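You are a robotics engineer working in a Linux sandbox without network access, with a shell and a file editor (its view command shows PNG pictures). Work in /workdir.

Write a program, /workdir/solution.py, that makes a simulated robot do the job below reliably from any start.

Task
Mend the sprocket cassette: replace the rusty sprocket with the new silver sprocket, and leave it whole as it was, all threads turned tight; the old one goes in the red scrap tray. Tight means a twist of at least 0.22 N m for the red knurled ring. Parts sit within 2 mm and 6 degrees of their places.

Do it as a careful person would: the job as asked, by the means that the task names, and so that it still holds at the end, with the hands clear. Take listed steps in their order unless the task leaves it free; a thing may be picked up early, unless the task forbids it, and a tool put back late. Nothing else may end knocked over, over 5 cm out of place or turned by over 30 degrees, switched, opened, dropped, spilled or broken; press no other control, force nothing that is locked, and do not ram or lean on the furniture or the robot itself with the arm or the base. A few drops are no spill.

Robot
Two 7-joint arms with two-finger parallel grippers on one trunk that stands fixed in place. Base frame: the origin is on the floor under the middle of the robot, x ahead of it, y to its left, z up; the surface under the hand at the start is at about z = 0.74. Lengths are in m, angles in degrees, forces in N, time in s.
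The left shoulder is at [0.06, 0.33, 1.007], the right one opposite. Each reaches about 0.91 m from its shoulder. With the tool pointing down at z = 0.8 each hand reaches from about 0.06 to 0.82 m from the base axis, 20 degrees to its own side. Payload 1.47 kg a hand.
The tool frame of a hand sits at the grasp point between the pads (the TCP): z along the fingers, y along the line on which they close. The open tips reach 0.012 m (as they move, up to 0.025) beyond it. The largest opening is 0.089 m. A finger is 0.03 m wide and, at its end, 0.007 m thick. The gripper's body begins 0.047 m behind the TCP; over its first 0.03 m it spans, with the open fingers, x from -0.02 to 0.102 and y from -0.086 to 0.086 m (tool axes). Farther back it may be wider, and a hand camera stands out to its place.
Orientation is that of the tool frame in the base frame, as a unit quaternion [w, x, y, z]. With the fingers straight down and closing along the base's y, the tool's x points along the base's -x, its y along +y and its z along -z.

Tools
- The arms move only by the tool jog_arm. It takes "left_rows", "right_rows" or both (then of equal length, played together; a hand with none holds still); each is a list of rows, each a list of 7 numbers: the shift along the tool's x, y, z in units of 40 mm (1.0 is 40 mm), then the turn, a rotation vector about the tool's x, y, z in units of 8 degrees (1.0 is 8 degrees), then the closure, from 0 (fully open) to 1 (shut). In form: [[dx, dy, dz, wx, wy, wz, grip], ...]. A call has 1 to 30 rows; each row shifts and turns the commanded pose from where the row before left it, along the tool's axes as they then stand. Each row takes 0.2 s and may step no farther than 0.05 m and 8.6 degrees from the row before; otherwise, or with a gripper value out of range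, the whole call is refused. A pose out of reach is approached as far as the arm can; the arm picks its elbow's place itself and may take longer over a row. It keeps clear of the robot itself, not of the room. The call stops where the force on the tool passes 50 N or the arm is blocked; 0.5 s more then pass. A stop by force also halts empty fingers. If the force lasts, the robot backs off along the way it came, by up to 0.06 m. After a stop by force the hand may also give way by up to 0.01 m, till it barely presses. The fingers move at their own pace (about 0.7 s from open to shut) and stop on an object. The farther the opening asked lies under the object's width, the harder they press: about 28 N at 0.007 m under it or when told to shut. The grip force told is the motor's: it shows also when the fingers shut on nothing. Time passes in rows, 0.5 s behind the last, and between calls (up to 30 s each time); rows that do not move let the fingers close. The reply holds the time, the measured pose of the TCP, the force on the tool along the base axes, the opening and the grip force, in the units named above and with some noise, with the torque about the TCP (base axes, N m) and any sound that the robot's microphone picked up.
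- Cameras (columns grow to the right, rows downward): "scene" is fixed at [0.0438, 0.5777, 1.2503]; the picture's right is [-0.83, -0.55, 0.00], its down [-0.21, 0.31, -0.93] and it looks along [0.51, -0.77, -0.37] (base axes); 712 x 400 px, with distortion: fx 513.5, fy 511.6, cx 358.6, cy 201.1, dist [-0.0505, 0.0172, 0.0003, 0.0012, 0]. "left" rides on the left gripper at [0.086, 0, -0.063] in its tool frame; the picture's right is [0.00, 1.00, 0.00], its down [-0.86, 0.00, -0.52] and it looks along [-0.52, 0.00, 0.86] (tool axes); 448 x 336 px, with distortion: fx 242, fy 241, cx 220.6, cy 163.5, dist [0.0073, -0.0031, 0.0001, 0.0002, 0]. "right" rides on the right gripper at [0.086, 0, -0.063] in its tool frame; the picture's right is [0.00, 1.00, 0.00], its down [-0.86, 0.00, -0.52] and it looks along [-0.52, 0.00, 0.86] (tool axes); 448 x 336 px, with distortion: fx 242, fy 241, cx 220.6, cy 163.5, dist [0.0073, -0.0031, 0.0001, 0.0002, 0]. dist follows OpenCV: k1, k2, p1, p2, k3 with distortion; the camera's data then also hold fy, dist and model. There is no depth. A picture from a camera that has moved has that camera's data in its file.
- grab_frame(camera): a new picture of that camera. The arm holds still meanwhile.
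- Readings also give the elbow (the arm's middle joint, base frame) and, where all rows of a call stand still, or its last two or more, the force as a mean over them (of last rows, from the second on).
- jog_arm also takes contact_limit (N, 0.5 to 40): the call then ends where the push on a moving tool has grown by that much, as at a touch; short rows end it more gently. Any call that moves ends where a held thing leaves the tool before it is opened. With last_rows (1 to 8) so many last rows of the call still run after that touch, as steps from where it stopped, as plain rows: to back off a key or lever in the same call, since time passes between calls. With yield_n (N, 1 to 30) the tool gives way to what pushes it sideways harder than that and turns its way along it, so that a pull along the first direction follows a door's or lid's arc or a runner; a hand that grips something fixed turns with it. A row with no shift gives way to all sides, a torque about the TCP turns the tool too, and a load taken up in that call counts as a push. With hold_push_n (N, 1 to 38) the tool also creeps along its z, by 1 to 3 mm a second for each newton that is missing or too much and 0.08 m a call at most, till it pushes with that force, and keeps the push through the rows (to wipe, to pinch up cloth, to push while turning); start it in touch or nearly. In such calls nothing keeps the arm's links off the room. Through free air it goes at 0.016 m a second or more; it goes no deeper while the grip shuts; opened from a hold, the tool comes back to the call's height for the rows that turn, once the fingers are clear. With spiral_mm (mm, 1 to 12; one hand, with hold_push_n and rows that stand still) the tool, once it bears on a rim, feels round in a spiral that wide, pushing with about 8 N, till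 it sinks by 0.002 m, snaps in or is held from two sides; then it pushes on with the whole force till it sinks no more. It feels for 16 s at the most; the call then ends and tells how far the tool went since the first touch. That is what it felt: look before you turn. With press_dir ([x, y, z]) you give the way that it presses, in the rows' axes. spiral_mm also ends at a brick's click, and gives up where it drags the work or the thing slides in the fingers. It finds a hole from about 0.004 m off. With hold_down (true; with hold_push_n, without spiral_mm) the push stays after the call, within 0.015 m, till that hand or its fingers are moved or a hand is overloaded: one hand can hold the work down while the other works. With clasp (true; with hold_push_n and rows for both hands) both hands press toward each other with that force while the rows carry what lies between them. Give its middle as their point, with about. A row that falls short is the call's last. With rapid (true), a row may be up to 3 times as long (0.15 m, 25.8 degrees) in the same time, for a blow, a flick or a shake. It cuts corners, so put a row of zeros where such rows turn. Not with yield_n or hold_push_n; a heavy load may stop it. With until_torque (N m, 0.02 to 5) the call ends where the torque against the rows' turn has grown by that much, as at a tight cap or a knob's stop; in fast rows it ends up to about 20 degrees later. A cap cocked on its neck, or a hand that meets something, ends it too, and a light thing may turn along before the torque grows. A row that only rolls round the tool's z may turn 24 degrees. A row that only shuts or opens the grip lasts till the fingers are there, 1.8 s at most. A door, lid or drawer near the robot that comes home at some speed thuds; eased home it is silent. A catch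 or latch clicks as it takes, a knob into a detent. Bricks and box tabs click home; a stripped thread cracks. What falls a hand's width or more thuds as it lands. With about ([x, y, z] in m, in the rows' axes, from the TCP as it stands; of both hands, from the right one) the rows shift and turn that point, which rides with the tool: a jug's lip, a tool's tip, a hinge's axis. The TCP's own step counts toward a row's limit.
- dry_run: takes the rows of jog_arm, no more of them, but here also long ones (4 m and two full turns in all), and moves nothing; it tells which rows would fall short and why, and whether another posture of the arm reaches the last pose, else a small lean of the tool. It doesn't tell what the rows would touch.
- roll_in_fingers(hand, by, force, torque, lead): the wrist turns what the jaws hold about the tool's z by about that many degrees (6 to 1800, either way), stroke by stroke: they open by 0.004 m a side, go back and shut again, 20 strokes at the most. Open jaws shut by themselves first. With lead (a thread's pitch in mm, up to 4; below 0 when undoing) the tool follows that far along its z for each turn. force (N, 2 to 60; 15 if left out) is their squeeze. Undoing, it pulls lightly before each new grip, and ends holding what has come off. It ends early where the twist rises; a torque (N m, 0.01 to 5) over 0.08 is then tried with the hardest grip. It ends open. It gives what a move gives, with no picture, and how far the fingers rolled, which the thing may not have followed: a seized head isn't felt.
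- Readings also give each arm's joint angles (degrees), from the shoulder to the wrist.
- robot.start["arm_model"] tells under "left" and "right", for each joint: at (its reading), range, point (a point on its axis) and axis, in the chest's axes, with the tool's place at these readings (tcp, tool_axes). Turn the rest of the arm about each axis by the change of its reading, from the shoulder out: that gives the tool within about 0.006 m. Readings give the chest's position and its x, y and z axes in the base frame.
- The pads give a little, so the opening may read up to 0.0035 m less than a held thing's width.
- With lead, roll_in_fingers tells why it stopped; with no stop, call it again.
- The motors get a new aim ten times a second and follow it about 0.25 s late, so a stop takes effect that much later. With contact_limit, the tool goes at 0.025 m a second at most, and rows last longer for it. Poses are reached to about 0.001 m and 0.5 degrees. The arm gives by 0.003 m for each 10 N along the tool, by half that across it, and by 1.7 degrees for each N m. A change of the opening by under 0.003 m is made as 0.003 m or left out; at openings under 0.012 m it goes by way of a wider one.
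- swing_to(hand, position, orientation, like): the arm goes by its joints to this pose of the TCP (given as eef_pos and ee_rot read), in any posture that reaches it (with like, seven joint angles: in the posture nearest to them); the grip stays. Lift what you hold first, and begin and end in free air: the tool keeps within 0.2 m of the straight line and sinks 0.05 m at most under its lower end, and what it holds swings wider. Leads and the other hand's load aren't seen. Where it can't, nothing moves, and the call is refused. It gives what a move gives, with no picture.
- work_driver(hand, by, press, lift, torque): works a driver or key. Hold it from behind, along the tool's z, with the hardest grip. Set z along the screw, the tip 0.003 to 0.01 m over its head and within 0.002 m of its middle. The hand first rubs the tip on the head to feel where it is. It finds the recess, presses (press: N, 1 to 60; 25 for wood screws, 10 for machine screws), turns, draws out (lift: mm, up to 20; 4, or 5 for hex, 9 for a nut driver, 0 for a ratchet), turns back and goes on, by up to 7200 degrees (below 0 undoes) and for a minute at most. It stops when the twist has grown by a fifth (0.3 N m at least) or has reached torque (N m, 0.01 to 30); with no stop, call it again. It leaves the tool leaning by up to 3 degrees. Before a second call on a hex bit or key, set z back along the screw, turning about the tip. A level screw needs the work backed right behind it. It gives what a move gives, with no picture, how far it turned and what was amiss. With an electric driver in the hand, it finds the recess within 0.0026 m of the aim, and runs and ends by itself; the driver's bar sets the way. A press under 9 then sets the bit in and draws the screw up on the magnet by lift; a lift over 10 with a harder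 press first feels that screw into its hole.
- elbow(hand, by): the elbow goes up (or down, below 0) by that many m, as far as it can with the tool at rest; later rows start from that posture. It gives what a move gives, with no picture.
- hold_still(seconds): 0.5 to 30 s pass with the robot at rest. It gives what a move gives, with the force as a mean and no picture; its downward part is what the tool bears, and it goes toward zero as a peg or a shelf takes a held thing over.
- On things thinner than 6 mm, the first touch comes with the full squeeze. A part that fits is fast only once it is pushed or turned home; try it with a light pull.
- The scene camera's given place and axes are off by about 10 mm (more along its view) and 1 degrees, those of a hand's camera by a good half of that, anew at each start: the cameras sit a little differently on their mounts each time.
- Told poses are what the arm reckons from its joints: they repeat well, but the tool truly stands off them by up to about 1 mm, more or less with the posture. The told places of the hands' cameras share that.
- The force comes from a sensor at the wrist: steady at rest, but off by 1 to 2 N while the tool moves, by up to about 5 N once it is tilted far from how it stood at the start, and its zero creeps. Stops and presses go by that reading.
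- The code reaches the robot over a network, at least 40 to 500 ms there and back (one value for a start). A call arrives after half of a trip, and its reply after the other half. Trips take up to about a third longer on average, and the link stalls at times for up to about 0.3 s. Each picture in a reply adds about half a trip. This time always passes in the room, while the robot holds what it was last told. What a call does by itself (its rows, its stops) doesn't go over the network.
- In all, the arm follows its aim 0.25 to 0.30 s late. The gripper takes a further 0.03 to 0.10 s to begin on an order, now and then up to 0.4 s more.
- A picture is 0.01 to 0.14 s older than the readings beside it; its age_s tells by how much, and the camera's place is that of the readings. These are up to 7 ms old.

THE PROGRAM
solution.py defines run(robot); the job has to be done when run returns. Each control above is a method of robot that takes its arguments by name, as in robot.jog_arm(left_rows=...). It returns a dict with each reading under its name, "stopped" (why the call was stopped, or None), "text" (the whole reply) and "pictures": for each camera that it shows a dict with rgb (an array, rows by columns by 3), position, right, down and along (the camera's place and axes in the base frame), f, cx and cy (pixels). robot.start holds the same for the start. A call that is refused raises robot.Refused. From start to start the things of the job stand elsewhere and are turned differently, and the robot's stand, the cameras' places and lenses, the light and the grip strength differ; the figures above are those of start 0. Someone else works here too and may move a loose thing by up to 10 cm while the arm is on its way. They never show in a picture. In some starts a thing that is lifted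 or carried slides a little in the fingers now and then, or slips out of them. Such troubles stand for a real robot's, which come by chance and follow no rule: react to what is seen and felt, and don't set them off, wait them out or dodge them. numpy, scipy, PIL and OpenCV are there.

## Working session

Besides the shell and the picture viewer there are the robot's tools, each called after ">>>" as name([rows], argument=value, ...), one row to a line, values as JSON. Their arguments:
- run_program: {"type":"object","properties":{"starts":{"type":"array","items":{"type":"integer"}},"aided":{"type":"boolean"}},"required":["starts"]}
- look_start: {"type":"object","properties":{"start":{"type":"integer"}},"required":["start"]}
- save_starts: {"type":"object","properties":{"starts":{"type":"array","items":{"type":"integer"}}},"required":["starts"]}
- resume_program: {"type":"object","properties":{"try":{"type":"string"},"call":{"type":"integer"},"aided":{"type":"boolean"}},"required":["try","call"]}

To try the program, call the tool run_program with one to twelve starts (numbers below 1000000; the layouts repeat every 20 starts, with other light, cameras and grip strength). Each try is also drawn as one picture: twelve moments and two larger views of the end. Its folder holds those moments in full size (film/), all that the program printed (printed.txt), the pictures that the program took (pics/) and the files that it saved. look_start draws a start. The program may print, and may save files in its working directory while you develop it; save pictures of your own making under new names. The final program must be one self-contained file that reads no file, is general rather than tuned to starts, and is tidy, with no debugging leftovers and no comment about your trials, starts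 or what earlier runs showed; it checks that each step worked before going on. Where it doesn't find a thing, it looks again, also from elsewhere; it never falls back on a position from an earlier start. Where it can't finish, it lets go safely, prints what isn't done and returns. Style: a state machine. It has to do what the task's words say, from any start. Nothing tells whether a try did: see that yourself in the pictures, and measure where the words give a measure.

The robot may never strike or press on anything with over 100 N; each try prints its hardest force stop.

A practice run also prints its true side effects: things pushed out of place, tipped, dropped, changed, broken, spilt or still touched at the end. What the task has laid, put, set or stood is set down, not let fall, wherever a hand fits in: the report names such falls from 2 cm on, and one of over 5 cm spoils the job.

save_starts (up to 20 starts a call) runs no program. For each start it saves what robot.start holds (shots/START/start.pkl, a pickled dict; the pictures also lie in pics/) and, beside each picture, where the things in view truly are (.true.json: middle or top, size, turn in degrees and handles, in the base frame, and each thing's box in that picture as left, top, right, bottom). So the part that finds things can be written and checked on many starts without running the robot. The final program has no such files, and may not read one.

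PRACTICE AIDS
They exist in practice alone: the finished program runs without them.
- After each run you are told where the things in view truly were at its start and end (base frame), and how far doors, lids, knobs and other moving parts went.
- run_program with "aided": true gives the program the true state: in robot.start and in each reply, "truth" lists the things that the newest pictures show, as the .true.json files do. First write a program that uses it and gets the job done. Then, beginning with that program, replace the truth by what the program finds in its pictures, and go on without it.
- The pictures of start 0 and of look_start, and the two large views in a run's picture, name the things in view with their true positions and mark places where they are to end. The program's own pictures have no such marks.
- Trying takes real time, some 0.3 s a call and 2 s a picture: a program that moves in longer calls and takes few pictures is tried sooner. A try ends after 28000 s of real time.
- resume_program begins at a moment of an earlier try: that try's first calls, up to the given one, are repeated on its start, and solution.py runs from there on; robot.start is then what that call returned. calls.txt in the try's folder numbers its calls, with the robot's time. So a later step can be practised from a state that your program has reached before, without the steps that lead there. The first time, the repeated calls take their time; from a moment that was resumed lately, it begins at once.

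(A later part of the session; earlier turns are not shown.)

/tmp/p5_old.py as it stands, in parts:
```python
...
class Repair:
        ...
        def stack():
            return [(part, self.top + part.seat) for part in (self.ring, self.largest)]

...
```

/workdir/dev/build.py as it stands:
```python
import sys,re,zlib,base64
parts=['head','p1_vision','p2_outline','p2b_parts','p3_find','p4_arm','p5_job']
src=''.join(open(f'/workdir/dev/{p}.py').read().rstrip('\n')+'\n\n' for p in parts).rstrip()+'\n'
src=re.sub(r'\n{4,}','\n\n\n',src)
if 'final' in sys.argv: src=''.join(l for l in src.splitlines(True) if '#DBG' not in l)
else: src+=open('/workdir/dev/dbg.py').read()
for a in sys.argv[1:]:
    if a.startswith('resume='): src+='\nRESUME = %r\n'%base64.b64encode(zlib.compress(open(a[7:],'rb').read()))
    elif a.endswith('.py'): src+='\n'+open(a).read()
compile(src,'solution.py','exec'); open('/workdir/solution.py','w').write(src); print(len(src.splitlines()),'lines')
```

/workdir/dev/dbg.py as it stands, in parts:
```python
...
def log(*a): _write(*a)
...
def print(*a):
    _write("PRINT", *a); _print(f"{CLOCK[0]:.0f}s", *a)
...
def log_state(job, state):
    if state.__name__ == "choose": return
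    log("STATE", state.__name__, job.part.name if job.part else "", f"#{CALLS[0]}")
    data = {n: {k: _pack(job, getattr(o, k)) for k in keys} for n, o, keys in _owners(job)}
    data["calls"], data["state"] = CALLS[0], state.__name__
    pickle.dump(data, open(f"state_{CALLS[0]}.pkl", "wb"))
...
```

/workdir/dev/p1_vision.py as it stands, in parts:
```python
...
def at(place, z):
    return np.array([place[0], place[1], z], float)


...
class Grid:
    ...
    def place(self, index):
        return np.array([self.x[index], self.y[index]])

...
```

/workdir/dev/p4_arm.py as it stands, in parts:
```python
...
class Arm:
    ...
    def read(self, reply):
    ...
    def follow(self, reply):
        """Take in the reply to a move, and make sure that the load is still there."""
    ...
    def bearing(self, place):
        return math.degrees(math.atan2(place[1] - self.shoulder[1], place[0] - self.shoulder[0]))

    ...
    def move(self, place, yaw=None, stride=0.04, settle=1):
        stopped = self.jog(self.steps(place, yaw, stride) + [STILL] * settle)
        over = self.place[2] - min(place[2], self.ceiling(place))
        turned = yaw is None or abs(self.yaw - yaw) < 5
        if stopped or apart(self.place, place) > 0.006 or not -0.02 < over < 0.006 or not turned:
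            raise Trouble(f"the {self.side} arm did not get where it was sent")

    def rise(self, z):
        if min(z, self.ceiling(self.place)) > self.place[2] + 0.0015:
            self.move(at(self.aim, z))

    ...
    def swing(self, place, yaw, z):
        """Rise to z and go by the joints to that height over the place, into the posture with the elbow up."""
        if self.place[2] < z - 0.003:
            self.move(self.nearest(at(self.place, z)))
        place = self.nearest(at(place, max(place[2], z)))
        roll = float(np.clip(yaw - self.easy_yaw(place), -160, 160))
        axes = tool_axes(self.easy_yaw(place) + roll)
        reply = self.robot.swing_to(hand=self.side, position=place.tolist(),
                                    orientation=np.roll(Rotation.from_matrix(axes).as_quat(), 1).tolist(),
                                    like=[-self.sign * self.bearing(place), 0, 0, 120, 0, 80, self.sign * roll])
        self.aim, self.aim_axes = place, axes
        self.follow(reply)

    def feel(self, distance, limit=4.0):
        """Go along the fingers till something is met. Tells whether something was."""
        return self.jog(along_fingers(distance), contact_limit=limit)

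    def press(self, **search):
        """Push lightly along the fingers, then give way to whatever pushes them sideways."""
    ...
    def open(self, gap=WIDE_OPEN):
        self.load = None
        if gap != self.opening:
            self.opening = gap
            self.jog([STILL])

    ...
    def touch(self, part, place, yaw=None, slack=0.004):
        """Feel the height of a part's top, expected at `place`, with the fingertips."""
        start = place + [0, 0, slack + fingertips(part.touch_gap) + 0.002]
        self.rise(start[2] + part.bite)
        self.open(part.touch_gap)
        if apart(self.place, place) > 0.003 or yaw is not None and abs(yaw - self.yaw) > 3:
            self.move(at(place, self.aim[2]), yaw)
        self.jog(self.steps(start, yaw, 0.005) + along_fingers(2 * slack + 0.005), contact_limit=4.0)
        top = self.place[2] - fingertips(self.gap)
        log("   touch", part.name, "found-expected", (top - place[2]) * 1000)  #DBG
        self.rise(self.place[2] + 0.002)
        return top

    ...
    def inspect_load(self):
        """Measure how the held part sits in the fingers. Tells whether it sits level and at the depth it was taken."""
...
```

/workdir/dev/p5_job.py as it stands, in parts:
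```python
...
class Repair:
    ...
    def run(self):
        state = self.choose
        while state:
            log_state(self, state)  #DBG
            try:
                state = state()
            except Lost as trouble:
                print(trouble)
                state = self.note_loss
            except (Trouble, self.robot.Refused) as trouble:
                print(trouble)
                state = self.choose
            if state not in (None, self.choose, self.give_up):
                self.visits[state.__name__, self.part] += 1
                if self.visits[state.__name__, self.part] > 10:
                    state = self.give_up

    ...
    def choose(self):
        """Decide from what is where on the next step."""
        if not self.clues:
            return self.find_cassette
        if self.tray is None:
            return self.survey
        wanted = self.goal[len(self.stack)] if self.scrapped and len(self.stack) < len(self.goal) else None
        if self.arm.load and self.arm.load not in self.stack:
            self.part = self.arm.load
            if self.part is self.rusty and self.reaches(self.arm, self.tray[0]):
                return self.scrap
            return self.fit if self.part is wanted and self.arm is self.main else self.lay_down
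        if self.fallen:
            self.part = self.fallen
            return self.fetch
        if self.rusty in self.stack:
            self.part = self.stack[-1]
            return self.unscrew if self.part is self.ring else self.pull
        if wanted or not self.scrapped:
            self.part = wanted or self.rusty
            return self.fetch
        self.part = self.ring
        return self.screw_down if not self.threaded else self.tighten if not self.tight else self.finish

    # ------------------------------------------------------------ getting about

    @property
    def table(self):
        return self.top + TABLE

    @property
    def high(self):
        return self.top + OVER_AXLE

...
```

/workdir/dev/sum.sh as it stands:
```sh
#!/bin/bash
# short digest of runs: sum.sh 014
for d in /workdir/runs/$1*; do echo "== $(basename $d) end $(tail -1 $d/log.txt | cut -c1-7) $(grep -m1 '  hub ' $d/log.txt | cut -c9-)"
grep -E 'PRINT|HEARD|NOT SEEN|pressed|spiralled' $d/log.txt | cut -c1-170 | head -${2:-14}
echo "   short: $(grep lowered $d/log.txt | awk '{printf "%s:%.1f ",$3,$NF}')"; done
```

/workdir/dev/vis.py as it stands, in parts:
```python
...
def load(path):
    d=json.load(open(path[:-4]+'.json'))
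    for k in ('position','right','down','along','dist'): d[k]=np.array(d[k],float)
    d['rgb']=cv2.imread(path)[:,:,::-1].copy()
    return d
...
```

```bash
            if tray and self.silver.seen and len(self.free_spots([self.main])) >= 3:
                self.tray = tray
                log("   tray", tray, "silver", self.silver.seen.place)  #DBG
                return self.choose
        raise Trouble("the scrap tray, the silver sprocket or room on the table is not in sight")

    def find_loose(self, part, view, around, within):
        """A sighting of a part that lies on the table, on the board or on one of its pegs."""
        heights = [self.table + part.height, self.top + BOARD + part.height, self.top + PEG_TOP]
        if part.seen:
            heights = [part.seen.place[2]] + [z for z in heights if abs(z - part.seen.place[2]) > 0.005]
        elif part is self.silver:
            heights.reverse()
        for z in heights:
            seen = part.find(view, around, within, [z])
            if seen and seen.quality > 0.5 and any(self.reaches(arm, seen.place) for arm in self.arms):
                return seen
        return None

    def map_table(self, view):
        if self.bare is None:
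            self.floor = Grid(self.hub - [0.1, 0], 0.4, 0.004)
            self.bare = np.zeros(self.floor.x.shape, bool)
        bare, _, self.arm.wood = bare_table(view, self.floor, self.table, self.arm.wood)
        self.bare |= bare

    def free_spots(self, arms):
        """Places on bare table, in front of the hub and as near to it as the hand has room for."""
        floor = self.floor
        room = cv2.distanceTransform(self.bare.astype(np.uint8), cv2.DIST_L2, 5) * floor.cell
        usable = (room > 0.05) & (floor.distance(self.hub) > 0.15) & (floor.x > 0.27) & (floor.x < self.hub[0])
        for arm in arms:
            usable &= (floor.distance(arm.shoulder) > 0.3) & (floor.distance(arm.shoulder) < 0.67)
        for part in self.goal + [self.rusty]:
            if part.seen:
                usable &= floor.distance(part.seen.place) > 0.09
        for spot in self.bad_spots:
            usable &= floor.distance(spot) > 0.04
        cost, spots = floor.distance(self.hub) + 4 * np.maximum(0.07 - room, 0), []
        while usable.any() and len(spots) < 3:
            spots.append(floor.place(peak(np.where(usable, -cost, -np.inf))))
            usable &= floor.distance(spots[-1]) > 0.09
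        return spots

    def hub_yaw(self):
        """The turn of the splines: of those that the largest sprocket allows, the one that fits the rest."""
        teeth, yaw = self.clues[0]
        return max(yaw + np.arange(teeth) * 360 / teeth,
                   key=lambda turn: sum(math.cos(math.radians(n * (turn - seen))) for n, seen in self.clues))

    def feel_top(self, part, expected=0.0, slack=0.004):
        """How far the top of the stack stands over the seat of this part."""
        arm = self.use(self.main)
        if arm.load:
            arm.open(part.width + 0.012)
        if apart(arm.place, self.hub) > 0.006:
            self.travel(at(self.hub, self.high), arm.in_range(self.hub, arm.yaw))
        return arm.touch(part, at(self.hub, self.top + part.seat + expected), slack=slack) - self.top - part.seat

    # ------------------------------------------------------------ the ring

    def regrip_ring(self, yaw):
        """Let go of the ring, turn the wrist back and grip it again, just over the black sprocket."""
        arm, ring = self.main, self.ring
        arm.open(ring.width + 0.011)
        if abs(yaw - arm.yaw) > 20:
            arm.twist(yaw - arm.yaw)
        arm.move(at(self.hub, self.top - 0.005 + fingertips(ring.width)), yaw, stride=0.004)
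        arm.grip(ring, Sighting(at(self.hub, self.top + RING_FREE), np.eye(3)))

    def unscrew(self):
        """Undo the ring stroke by stroke till it follows a light pull."""
        arm, ring = self.use(self.main), self.ring
        arm.open(ring.width + 0.012)
        self.travel(at(self.hub, self.high), arm.easy_yaw(self.hub))
        risen = self.feel_top(ring, RING_FREE / 2, slack=0.006)
        low, high = arm.yaw_range(self.hub)
        for stroke in range(12):
            self.regrip_ring(low)
            if stroke == 0:
                arm.twist(45, stride=5)
            arm.twist(high - arm.yaw, PITCH * (high - arm.yaw) / 360)
            risen += PITCH * (high - low) / 360
            if risen > RING_FREE - 0.001:
                arm.grasp = Sighting(at(self.hub, self.top + RING_FREE), np.eye(3)).within(arm.place, arm.axes)
                if not arm.feel(-0.012, limit=6.0):
                    self.stack.remove(ring)
                    arm.rise(self.high + 0.005)
                    arm.inspect_load()
                    return self.lay_down
        arm.open(ring.width + 0.012)
        raise Trouble("the ring does not come off")

    def screw_down(self):
        """Turn the ring on till it meets the sprockets. If it jams or does not catch, take it off again."""
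        arm, ring = self.main, self.ring
        over, jams = self.feel_top(ring, RING_FREE / 2, slack=0.006), 0
        low, high = arm.yaw_range(self.hub)
        for stroke in range(14):
            self.regrip_ring(high)
            stopped = arm.twist(low - high, PITCH * (low - high) / 360, until_torque=0.15)
            if stopped or stroke == 2:
                over = self.feel_top(ring, over / 2, slack=over / 2 + 0.003)
                self.threaded = stopped and over < 0.0008
                if self.threaded:
                    return self.choose
                jams += stopped
                if jams > 1 or not stopped and over > RING_FREE - 0.0007:
                    break
        print("the ring does not run down its thread")
        return self.unscrew

    def tighten(self):
        """Turn the ring on till the wrist feels well more than the twist asked for, and feel that it is down."""
        arm, ring = self.main, self.ring
        if self.attempt(self.tighten):
            self.feel_top(ring)
        self.regrip_ring(arm.easy_yaw(self.hub))
        self.tight = arm.turn_tight(TIGHT * max(1.8 - 0.2 * self.attempt(self.tighten), 1.4))
        if self.feel_top(ring) > 0.0008:
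            self.threaded = self.tight = False
        if not self.tight:
            raise Trouble("the ring is not tight yet")
        return self.choose

    # ------------------------------------------------------------ parts off the hub and onto it

    def pull(self):
        """Draw the top sprocket off the hub."""
        arm, part = self.use(self.main), self.part
        arm.open(part.width + 0.012 if arm.load else arm.opening)
        near = arm.in_range(self.hub, 0.0) + (25 + 20 * self.attempt(self.pull)) * arm.sign
        self.travel(at(self.hub, self.high), part.grip_yaw(self.hub_yaw(), near))
        over = self.feel_top(part)
        if not -0.002 < over < 0.004:
            return self.note_loss
        self.lift_off(part, over)
        if arm.inspect_load() and part.home_yaw is None:
            part.home_yaw = arm.held().yaw
            self.clues += [(part.teeth, part.home_yaw), (SPLINES, part.home_yaw)]
            log("   hub yaw", self.hub_yaw())  #DBG
        return self.choose

    def lift_off(self, part, over):
        """Grip the top part and draw it up the splines. Where it snags, the hand gives way and goes on."""
        arm = self.main
        arm.take(part, Sighting(at(self.hub, self.top + part.seat + over), turn_z(self.seat_yaw(part))))
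        clear = arm.place[2] + max(HUB_RIM - part.seat - over, 0.0) + 0.008
        if all(arm.feel(min(arm.place[2] - clear, -0.002), limit=15.0) for _ in range(4)):
            arm.open(part.width + 0.012)
            raise Trouble(f"the {part.name} sticks on the hub")
        self.stack.remove(part)
        arm.rise(self.high)

    def seat_yaw(self, part):
        """The turn that fits the splines and is nearest to how the part sat before."""
        yaw = self.hub_yaw()
        return yaw if part.home_yaw is None else part.home_yaw + wrap(yaw - part.home_yaw, 360 / SPLINES)

    def fitting_yaw(self, nudge=0.0):
        """The hand's yaw at which the held part fits the splines, if the wrist allows just as it sat before."""
        arm, part = self.main, self.main.load
        if part is self.ring:
            return arm.in_range(self.hub, arm.yaw)
        same = arm.yaw + wrap(self.seat_yaw(part) + nudge - arm.held().yaw)
        skips = sorted(range(-12, 13), key=lambda k: (k % SPLINES != 0, abs(k)))
        return next(yaw for yaw in same + np.array(skips) * 360 / SPLINES if abs(yaw - arm.easy_yaw(self.hub)) < 160)

    def lower(self, part, top):
        """Bring the held part down till its top is at that height. Tells whether it got there."""
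        arm = self.main

        def short():
            return arm.held().place[2] - top

        for _ in range(4):
            before = short()
            arm.feel(before + 0.004, limit=3.0)
            log("   lowered", part.name, "short", short() * 1000)  #DBG
            if not 0.001 < short() < before - 0.001:
                break
        if short() > 0.001:
            arm.press()
            log("   pressed", short() * 1000)  #DBG
        if short() > 0.0018:
            arm.press(spiral_mm=4)
            log("   spiralled", short() * 1000, (arm.held().place[:2] - self.hub) * 1000)  #DBG
        return short() < 0.003 and apart(arm.held().place, self.hub) < 0.004

    def fit(self):
        """Lower the held part onto the hub and let go of it."""
        arm, part = self.main, self.part
        rest = RING_FREE if part is self.ring else part.seat
        entry = RING_FREE if part is self.ring else HUB_RIM + part.height
        for nudge in (0.0, 0.0, 2.9, -2.9):
            self.travel(at(self.hub, self.high + 0.003), self.fitting_yaw())
            if not arm.inspect_load() and self.attempt(self.fit) < 4:
                print(f"the {part.name} has slid in the fingers")
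                return self.lay_down
            yaw = self.fitting_yaw(nudge)
            place = at(self.hub, self.top + entry + 0.004) - tool_axes(yaw) @ arm.grasp.place
            arm.move(at(place, arm.aim[2]), yaw)
            arm.move(place, yaw, stride=0.01, settle=3)
            log("   aim error", (arm.place - place) * 1000, arm.yaw - yaw)  #DBG
            if self.lower(part, self.top + rest):
                self.stack.append(part)
                return self.check_seat
            arm.feel(-0.008, limit=15.0)
        print(f"the {part.name} does not go onto the hub")
        return self.lay_down

    def check_seat(self):
        """Feel and see that the part lies on its seat."""
        arm, part = self.main, self.part
        rest = RING_FREE if part is self.ring else 0.0
        over = self.feel_top(part, rest)
        if abs(over - rest) > 0.0012:
            self.lift_off(part, over)
            raise Trouble(f"the {part.name} does not lie on its seat")
        arm.rise(self.high)
        arm.open()
        place = at(self.hub, self.top + part.seat + rest)
        seen = part.find(arm.look(), place, 0.012, [place[2]], Sighting(place, turn_z(self.seat_yaw(part))), 2.0, 6.0)
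        log("   seated", part.name, seen and ((seen.place - place) * 1000, seen.tilt, seen.quality))  #DBG
        if seen and seen.quality > 0.5 and (apart(seen.place, place) > 0.003 or seen.tilt > 6):
            print(f"the {part.name} lies askew on the hub")
            return self.note_loss
        return self.choose

    # ------------------------------------------------------------ at the table

    def note_loss(self):
        """The part is neither in the hand nor on its seat: it has to be looked for."""
        part = self.part
        self.arm.open()
        if part in self.stack:
            self.stack.remove(part)
        self.fallen, part.seen, part.oriented = part, None, False
        self.threaded = self.tight = False
        self.arm.look()  #DBG
        self.robot.grab_frame(camera="scene")  #DBG
        return self.choose

    def search(self, part):
        """Look for a part that is not where it was: on the hub, if it fell, and all over the table."""
        last = self.arm.place if part.seen is None else part.seen.place
        part.seen, part.oriented = None, False
        if part is self.fallen and self.arm is self.main:
            self.travel(at(self.hub, self.high + 0.01), self.arm.in_range(self.hub, 0.0))
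            heights = self.top + np.array([part.seat, HUB_RIM + part.height, RING_FREE + 0.008])
            part.seen = part.find(self.arm.look(), self.hub, 0.025, heights, z_spread=6.0, tilt_spread=10.0)
            log("   on hub", part.seen and (part.seen.place, part.seen.tilt, part.seen.quality))  #DBG
        views = self.lookouts(last)
        while part.seen is None:
            view = next(views, None)
            if view is None:
                raise Trouble(f"the {part.name} is not in sight")
            part.seen = self.find_loose(part, view, self.hub, 0.45)

    def arm_for(self, part):
        """The arm to pick a part up with: the one that can take it to its goal, if that reaches it."""
        arm = self.main if part is not self.rusty or self.reaches(self.main, self.tray[0]) else self.other(self.main)
        return self.use(arm if self.reaches(arm, part.seen.place) else self.other(arm))

    def unhandy(self, yaw):
        """Speaks against a grip from which the wrist cannot give a sprocket its turn, and against one that failed."""
        arm, part = self.arm, self.part
        cost = sum(20 * math.cos(math.radians(yaw - bad)) ** 4 for bad in self.bad_yaws)
        if arm is self.main and part.oriented and part not in (self.ring, self.rusty):
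            cost += 8 * (abs(wrap(yaw + self.seat_yaw(part) - part.seen.yaw - arm.easy_yaw(self.hub))) > 145)
        return cost

    def crowding(self, view, part):
        """Gives, for a yaw of the hand, the share of the ground under the fingers that something else takes."""
        place, patch = part.seen.place, Grid(part.seen.place, 0.065, 0.003)
        view.hide(part.body(place))
        bare, seen, _ = bare_table(view, patch, self.table, self.arm.wood)
        taken = seen & ~bare & (place[2] < self.table + part.height + 0.008)
        if tray_margin(self.tray, place) > 0.015 and redness(view.plan(patch, self.table)[0])[seen].mean() > 0.3:
            taken = tray_margin(self.tray, patch.points(0.0)) < 0.006
        points = patch.points(0.0)[taken] - at(place, 0.0)

        def share(yaw):
            x, y, _ = np.abs(points @ turn_z(yaw)).T
            return np.sum((x < 0.02) & (y < part.radius + 0.025)) * patch.cell ** 2 / (4 * 0.02 * 0.025)

        return share

    def fetch(self):
        """Pick a loose part up."""
        part = self.part
        self.arm.open()
        if part.seen is None:
            self.search(part)
        arm = self.arm_for(part)
        arm.open()
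        if not arm.calibrated:
            self.measure_camera(part)
        self.travel(part.seen.place + [0, 0, 0.07], self.best_yaw(part.seen.place, self.unhandy))
        view = arm.look()
        seen = self.find_loose(part, view, part.seen.place, 0.015)
        if seen is None:
            self.search(part)
            return self.choose
        seen = part.orient(view, seen, part.seen.yaw if part.oriented else None)
        part.seen, part.oriented = seen, True
        crowded = self.crowding(view, part)
        yaw = self.best_yaw(seen.place, lambda yaw: self.unhandy(yaw) + 100 * max(crowded(yaw) - 0.03, 0),
                            lambda yaw: part.grip_yaw(seen.yaw, yaw))
        log("   seen", part.name, seen.place * 1000, seen.yaw, seen.tilt, seen.quality, "yaw", arm.yaw, yaw, "crowded", [round(crowded(y), 2) for y in (yaw, arm.yaw, arm.yaw + 90)])  #DBG
        if abs(yaw - arm.yaw) > 25:
            self.travel(seen.place + [0, 0, 0.07], yaw)
        top = arm.touch(part, seen.place, yaw)
        if abs(top - seen.place[2]) > 0.003 + part.radius * math.sin(math.radians(seen.tilt)):
            arm.rise(top + 0.07)
            raise Trouble(f"the {part.name} is not where it was seen")
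        self.bad_yaws.append(yaw)
        arm.take(part, Sighting(seen.at_height(top, view.eye).place, turn_z(seen.yaw)))
        part.seen, self.fallen, self.bad_yaws = None, None, []
        arm.feel(-0.012, limit=15.0)
        arm.rise(top + 0.06)
        arm.inspect_load()
        return self.choose

    def measure_camera(self, part):
        """Calibrate the helping arm's camera on a loose part."""
        arm, sightings, place = self.arm, [], part.seen.place
        low, high = arm.yaw_range(place)
        yaws = np.linspace(max(low, -120), min(high, 120), 3)[::arm.sign]
        for back, z, yaw in [(0.06, 0.2, yaws[0])] + [(0, 0.14, yaw) for yaw in yaws] + [(0.05, 0.16, yaws[2])]:
            self.travel(arm.nearest(place + [-back, 0, z]), yaw)
            view = arm.look()
            seen = part.find_roughly(view, place, place[2])
            sightings += [(view, part, place[2], seen)] if seen else []
        part.seen = None
        arm.mount, axis, true = calibrate(sightings)
        arm.calibrated, part.seen = True, Sighting(at(axis, place[2]), true[0].axes)
        part.oriented = False

    def put(self, floor):
        """Set the held part down on a surface at that height, and draw the hand back."""
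        arm, part = self.arm, self.arm.load

        def room():
            seen = arm.held()
            bottom = seen.place[2] - part.height - part.radius * math.sin(math.radians(seen.tilt))
            return min(bottom, arm.place[2] - fingertips(arm.gap)) - floor

        above = arm.place[2]
        arm.move(arm.aim - [0, 0, room() - 0.018], stride=0.02)
        arm.feel(0.028)
        log("   put", part.name, "over floor", room() * 1000, arm.force)  #DBG
        if abs(room()) > 0.007:
            arm.rise(above)
            raise Trouble(f"the {part.name} does not come down where it should")
        seen = arm.held()
        arm.open(part.width + 0.009)
        part.seen, part.oriented = Sighting(at(seen.place, floor + part.height), turn_z(seen.yaw)), True
        arm.move(part.seen.place + [0, 0, 0.07], stride=0.01)

    def lay_down(self):
        """Lay the held part on bare table, where the arm that needs it next can reach it."""
        arm, part = self.arm, self.part
        arms = self.arms if part is self.rusty or arm is not self.main else [arm]
        if not self.free_spots(arms):
            self.bare[:] = False
            for view in self.lookouts():
                self.map_table(view)
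                if self.free_spots(arms):
                    break
            else:
                raise Trouble("there is no room on the table")
        spot = self.free_spots(arms)[0]
        self.travel(at(spot, self.table + 0.125), self.best_yaw(spot))
        arm.inspect_load()
        patch = Grid(spot, 0.045, 0.003)
        bare, seen, _ = bare_table(arm.look(past_load=True), patch, self.table, arm.wood)
        log("   spot", spot, "seen", seen.mean(), "not bare", (seen & ~bare).mean())  #DBG
        self.bad_spots.append(spot)
        if (seen & ~bare & (patch.distance(spot) < 0.045)).mean() > 0.03:
            self.bare[:] = False
            raise Trouble("something lies on the chosen spot")
        self.put(self.table)
        self.bad_spots.pop()
        return self.choose

    def scrap(self):
        """Set the rusty sprocket down in the middle of the tray, and see that the tray's red lies all round it."""
        arm = self.arm
        for height in (0.2, 0.13):
            middle, way = self.tray
            yaw = self.best_yaw(middle, lambda yaw: 6 * math.cos(math.radians(yaw - way)) ** 2)
            self.travel(at(middle, self.table + height), yaw)
            found = find_tray(arm.look(past_load=True), middle, self.table)
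            log("   tray", found)  #DBG
            if found is None:
                found = next(filter(None, (find_tray(v, self.hub, self.table) for v in self.lookouts())), None)
            if found is None:
                raise Trouble("the scrap tray is not in sight")
            if found[2] or apart(found[0], middle) > 0.025 or height > 0.15:
                self.tray = found[:2]
            if apart(self.tray[0], middle) > 0.02 or height > 0.15 and not found[2]:
                raise Trouble("the scrap tray is not where it was")
        arm.inspect_load()
        arm.move(at(self.tray[0] + arm.place[:2] - arm.held().place[:2], arm.place[2]))
        self.put(self.table + TRAY_FLOOR)
        view, place = arm.look(), self.rusty.seen.place
        colours, seen = view.sample(view.project(np.stack([circle(0.022), circle(0.039, -0.005)]) + place))
        face, ground = ((redness(rgb[visible]) > 0.4).mean() for rgb, visible in zip(colours, seen))
        log("   scrapped", face, ground, np.median(colours[0], axis=0), np.median(colours[1], axis=0))  #DBG
        self.scrapped = ground > 0.75
        if not self.scrapped:
            raise Trouble("the rusty sprocket is not seen in the tray")
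        return self.choose

    # ------------------------------------------------------------ the end

    def finish(self):
        self.arm.open()
        self.stow(self.main)
        print("The cassette is mended and the rusty sprocket lies in the scrap tray.")
        return None

    def give_up(self):
        """Set down what is held, take the hand away and tell what is left to do."""
        arm = self.arm
        if arm.load and arm.load not in self.stack:
            self.part = arm.load
            if not self.manages(self.lay_down) and arm.load:
                self.manages(self.put, self.table)
        self.manages(arm.open)
        self.manages(self.stow, arm)
        left = ["the rusty sprocket is not in the scrap tray"] * (not self.scrapped)
        left += [f"the {part.name} is not on the hub" for part in self.goal if part not in self.stack]
        left += ["the ring is not tightened"] * (not self.tight)
        print("Not done: " + "; ".join(left or ["the hand is not clear"]) + ".")
        return None

    def manages(self, step, *arguments):
        """Do a step of the retreat. Tells whether it worked."""
        try:
            step(*arguments)
        except (Trouble, self.robot.Refused) as trouble:
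            print(trouble)
            return False
        return True


def run(robot):
    Repair(robot).run()
E
python3 - <<'E'
p='/workdir/dev/head.py'; s=open(p).read()
s=s.replace("PITCH = ","SWING = 0.1                 # TCP height from which the arm may go by its joints\nPITCH = ")
open(p,'w').write(s)
p='/workdir/dev/p3_find.py'; s=open(p).read().rstrip('\n')+'''


def tray_margin(tray, points):
    """How far inside the tray's rim the points lie."""
    middle, way = tray
    along = np.abs((points[..., :2] - middle) @ turn_z(way)[:2, :2])
    return np.min(np.array(TRAY_SIZE) / 2 - along, axis=-1)
'''
open(p,'w').write(s)
E
cd /workdir; python3 dev/build.py; python3 -m pyflakes solution.py 2>&1 | head
```

```text
1532 lines
python3.13: No module named pyflakes
```

```bash
cd /workdir/dev; python3 - <<'E'
def sub(p, pairs):
    s=open(p).read()
    for a,b in pairs:
        assert s.count(a)==1,(p,a,s.count(a))
        s=s.replace(a,b)
    open(p,'w').write(s)
sub('p4_arm.py',[
("self.rise(start[2] + part.bite)","self.rise(start[2])"),
('''        reply = self.robot.swing_to(hand=self.side, position=place.tolist(),
                                    orientation=np.roll(Rotation.from_matrix(axes).as_quat(), 1).tolist(),
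                                    like=[-self.sign * self.bearing(place), 0, 0, 120, 0, 80, self.sign * roll])
        self.aim, self.aim_axes = place, axes
        self.follow(reply)
''','''        try:
            reply = self.robot.swing_to(hand=self.side, position=place.tolist(),
                                        orientation=np.roll(Rotation.from_matrix(axes).as_quat(), 1).tolist(),
                                        like=[-self.sign * self.bearing(place), 0, 0, 120, 0, 80, self.sign * roll])
        except self.robot.Refused:
            log("PRINT swing refused")  #DBG
            self.move(place, yaw)
        else:
            self.aim, self.aim_axes = place, axes
            self.follow(reply)
'''),
])
sub('p5_job.py',[
('''                print(trouble)
                state = self.choose
''','''                print(trouble)
                state = self.recover
'''),
("if self.arm.load and self.arm.load not in self.stack:\n            self.part = self.arm.load\n            if self.part is self.rusty","if self.arm.load:\n            self.part = self.arm.load\n            if self.part is self.rusty"),
('''    # ------------------------------------------------------------ getting about
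''','''    def recover(self):
        """After a failed step, let go of a part that is still on the hub."""
        if self.arm and self.arm.load in self.stack:
            self.arm.open(self.arm.load.width + 0.012)
        return self.choose

    # ------------------------------------------------------------ getting about
'''),
("        arm.open(part.width + 0.012 if arm.load else arm.opening)\n",""),
('''            print(f"the {part.name} lies askew on the hub")
''','''            print(f"the {part.name} lies askew on the hub")
            self.stack.remove(part)
'''),
('''        if part in self.stack:
            self.stack.remove(part)
        self.fallen, part.seen, part.oriented = part, None, False
        self.threaded = self.tight = False
''','''        if part in self.stack and part is not self.ring:
            self.stack.remove(part)
        if part not in self.stack:
            self.fallen, part.seen, part.oriented = part, None, False
'''),
('''        arm.inspect_load()
        arm.move(at(self.tray[0]''','''        arm.move(at(self.tray[0]'''),
('''        arm = self.arm
        if arm.load and arm.load not in self.stack:''','''        arm = self.arm or self.arms[0]
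        if arm.load and arm.load not in self.stack:'''),
('''            if state not in (None, self.choose, self.give_up):
                self.visits[state.__name__, self.part] += 1
                if self.visits[state.__name__, self.part] > 10:''','''            if state not in (None, self.choose, self.give_up):
                self.visits[state.__name__, self.part] += 1
                if self.visits[state.__name__, self.part] > 12:'''),
])
sub('dbg.py',[('if state.__name__ == "choose": return','if state.__name__ in ("choose", "recover"): return')])
E
cd /workdir; python3 dev/build.py
```

```text
1542 lines
```

>>> run_program(starts=[22,24,30], aided=true)

```text
start 22: the program ran to its end; ended at 565 s after 341 calls; force stops 0; side effects: none; picture: runs/017_start22/film.png
truly, at the start (base frame, m): new silver sprocket middle [0.543, 0.233, 0.766], turned -99.0 degrees; gold sprocket middle [0.58, 0.08, 0.879], turned -90.0 degrees; black sprocket middle [0.58, 0.08, 0.884], turned -90.0 degrees; red knurled ring middle [0.58, 0.08, 0.888], turned -90.0 degrees; rusty sprocket middle [0.58, 0.08, 0.874], turned -90.0 degrees; scrap tray top [0.56, -0.144, 0.744], turned -99.0 degrees
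truly, at the end (base frame, m): new silver sprocket middle [0.58, 0.08, 0.874], turned -90.0 degrees; gold sprocket middle [0.58, 0.08, 0.879], turned -90.0 degrees; black sprocket middle [0.58, 0.08, 0.884], turned -90.0 degrees; red knurled ring middle [0.58, 0.08, 0.888], turned -31.0 degrees; rusty sprocket middle [0.56, -0.144, 0.746], turned -140.0 degrees; scrap tray top [0.56, -0.144, 0.744], turned -99.0 degrees; red peg cap middle [0.555, 0.468, 0.763], turned -90.0 degrees
565s The cassette is mended and the rusty sprocket lies in the scrap tray.

start 24: the program ran to its end; ended at 587 s after 345 calls; force stops 0; side effects: none; picture: runs/017_start24/film.png
truly, at the start (base frame, m): new silver sprocket middle [0.463, 0.231, 0.766], turned -102.0 degrees; gold sprocket middle [0.48, 0.08, 0.879], turned -90.0 degrees; black sprocket middle [0.48, 0.08, 0.884], turned -90.0 degrees; red knurled ring middle [0.48, 0.08, 0.888], turned -90.0 degrees; rusty sprocket middle [0.48, 0.08, 0.874], turned -90.0 degrees; scrap tray top [0.373, -0.001, 0.744], turned -56.0 degrees; sprocket board middle [0.516, 0.297, 0.754], turned -102.0 degrees; red peg cap middle [0.455, 0.468, 0.763], turned -90.0 degrees; brass striker ring middle [0.501, 0.468, 0.763], turned -90.0 degrees; red peg cap middle [0.455, 0.52, 0.763], turned -90.0 degrees; brass striker ring middle [0.501, 0.52, 0.763], turned -90.0 degrees; dome board middle [0.517, 0.494, 0.752], turned -90.0 degrees; red scrap tray middle [0.373, -0.001, 0.752], turned -56.0 degrees; bell dome middle [0.565, 0.494, 0.765], turned -90.0 degrees
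truly, at the end (base frame, m): new silver sprocket middle [0.48, 0.08, 0.874], turned -90.0 degrees; gold sprocket middle [0.48, 0.08, 0.879], turned -90.0 degrees; black sprocket middle [0.48, 0.08, 0.884], turned -90.0 degrees; red knurled ring middle [0.48, 0.08, 0.888], turned -162.0 degrees; rusty sprocket middle [0.373, -0.001, 0.746], turned -91.0 degrees; sprocket board middle [0.516, 0.297, 0.754], turned -102.0 degrees; dome board middle [0.517, 0.494, 0.752], turned -90.0 degrees
587s The cassette is mended and the rusty sprocket lies in the scrap tray.

start 30: the program ran to its end; ended at 643 s after 363 calls; force stops 0; side effects: none; picture: runs/017_start30/film.png
truly, at the start (base frame, m): new silver sprocket middle [0.6, 0.127, 0.766], turned -100.0 degrees; gold sprocket middle [0.63, -0.02, 0.879], turned -90.0 degrees; black sprocket middle [0.63, -0.02, 0.884], turned -90.0 degrees; red knurled ring middle [0.63, -0.02, 0.888], turned -90.0 degrees; rusty sprocket middle [0.63, -0.02, 0.874], turned -90.0 degrees; scrap tray top [0.667, -0.208, 0.744], turned -80.0 degrees; red scrap tray middle [0.667, -0.208, 0.752], turned -80.0 degrees; sprocket board middle [0.65, 0.195, 0.754], turned -100.0 degrees
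truly, at the end (base frame, m): new silver sprocket middle [0.63, -0.019, 0.874], turned -90.0 degrees; gold sprocket middle [0.63, -0.019, 0.879], turned -90.0 degrees; black sprocket middle [0.63, -0.02, 0.884], turned -90.0 degrees; red knurled ring middle [0.63, -0.02, 0.888], turned -65.0 degrees; rusty sprocket middle [0.667, -0.208, 0.746], turned -66.0 degrees; scrap tray top [0.667, -0.208, 0.744], turned -80.0 degrees
370s the gold sprocket slipped out of the fingers
642s The cassette is mended and the rusty sprocket lies in the scrap tray.
```

```bash
cd /workdir; ls runs | tail -5; dev/sum.sh 017 10; for s in 22 24 30; do echo == $s; grep -E "STATE" runs/017_start$s/log.txt | awk '{printf "%s:%s(%s) ", $1,$3,$4}'; echo; done
```

```text
015_start2
016_start16
017_start22
017_start24
017_start30
== 017_start22 end  564.6    hub [580.43 81.38] top 895.25 phase 0.0535
 306.9    pressed 1.55
 564.6 PRINT The cassette is mended and the rusty sprocket lies in the scrap tray.
   short: silver:8.2 silver:5.8 silver:3.0 silver:1.6 gold:0.1 black:0.1 red:0.2 
== 017_start24 end  586.9    hub [479.30 80.61] top 894.54 phase -0.0932
 441.8    pressed 0.9357
 586.9 PRINT The cassette is mended and the rusty sprocket lies in the scrap tray.
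   short: silver:8.5 silver:1.4 silver:-0.1 gold:-0.0 black:-0.4 red:1.3 red:1.2 
== 017_start30 end  642.5    hub [629.87 -19.60] top 895.73 phase 0.1151
 321.1    pressed 8.07
 340.3    spiralled 0.4744 [0.7522 -0.2851]
 370.5 HEARD stopped in row 2 (right hand): the held thing left the tool; the commanded pose is now the measured one
 370.5 PRINT the gold sprocket slipped out of the fingers
 642.5 PRINT The cassette is mended and the rusty sprocket lies in the scrap tray.
   short: silver:11.3 silver:10.8 gold:0.4 black:-0.3 red:-0.1 
== 22
0.0:find_cassette(#0) 5.8:measure_cassette(#4) 33.0:survey(#26) 40.3:unscrew(red) 149.8:lay_down(red) 166.7:pull(black) 182.0:lay_down(black) 194.8:pull(gold) 211.3:lay_down(gold) 224.3:pull(rusty) 243.7:scrap(rusty) 258.1:fetch(silver) 291.3:fit(silver) 306.9:check_seat(silver) 315.9:fetch(gold) 335.3:fit(gold) 345.8:check_seat(gold) 354.8:fetch(black) 379.1:fit(black) 388.6:check_seat(black) 398.1:fetch(red) 415.5:fit(red) 424.6:check_seat(red) 433.7:screw_down(red) 532.1:tighten(red) 557.4:finish(red) 
== 24
0.0:find_cassette(#0) 6.3:measure_cassette(#4) 35.0:survey(#26) 42.7:unscrew(red) 152.1:lay_down(red) 165.2:pull(black) 187.1:lay_down(black) 200.7:pull(gold) 218.0:lay_down(gold) 231.4:pull(rusty) 249.6:scrap(rusty) 263.8:fetch(silver) 296.6:fit(silver) 310.1:check_seat(silver) 319.3:fetch(gold) 339.4:fit(gold) 350.6:check_seat(gold) 359.9:fetch(black) 391.3:fit(black) 401.6:check_seat(black) 411.1:fetch(red) 429.0:fit(red) 441.8:check_seat(red) 451.2:screw_down(red) 555.3:tighten(red) 579.2:finish(red) 
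== 30
0.0:find_cassette(#0) 6.6:measure_cassette(#4) 35.7:survey(#26) 43.6:unscrew(red) 157.1:lay_down(red) 179.6:pull(black) 202.3:lay_down(black) 215.8:pull(gold) 233.1:lay_down(gold) 247.0:pull(rusty) 265.4:scrap(rusty) 280.8:fetch(silver) 307.5:fit(silver) 340.3:check_seat(silver) 350.2:fetch(gold) 370.5:note_loss(gold) 372.0:fetch(gold) 403.1:fit(gold) 413.9:check_seat(gold) 424.1:fetch(black) 442.5:fit(black) 452.7:check_seat(black) 462.5:fetch(red) 488.7:fit(red) 498.1:check_seat(red) 507.8:screw_down(red) 610.1:tighten(red) 634.3:finish(red) 
```

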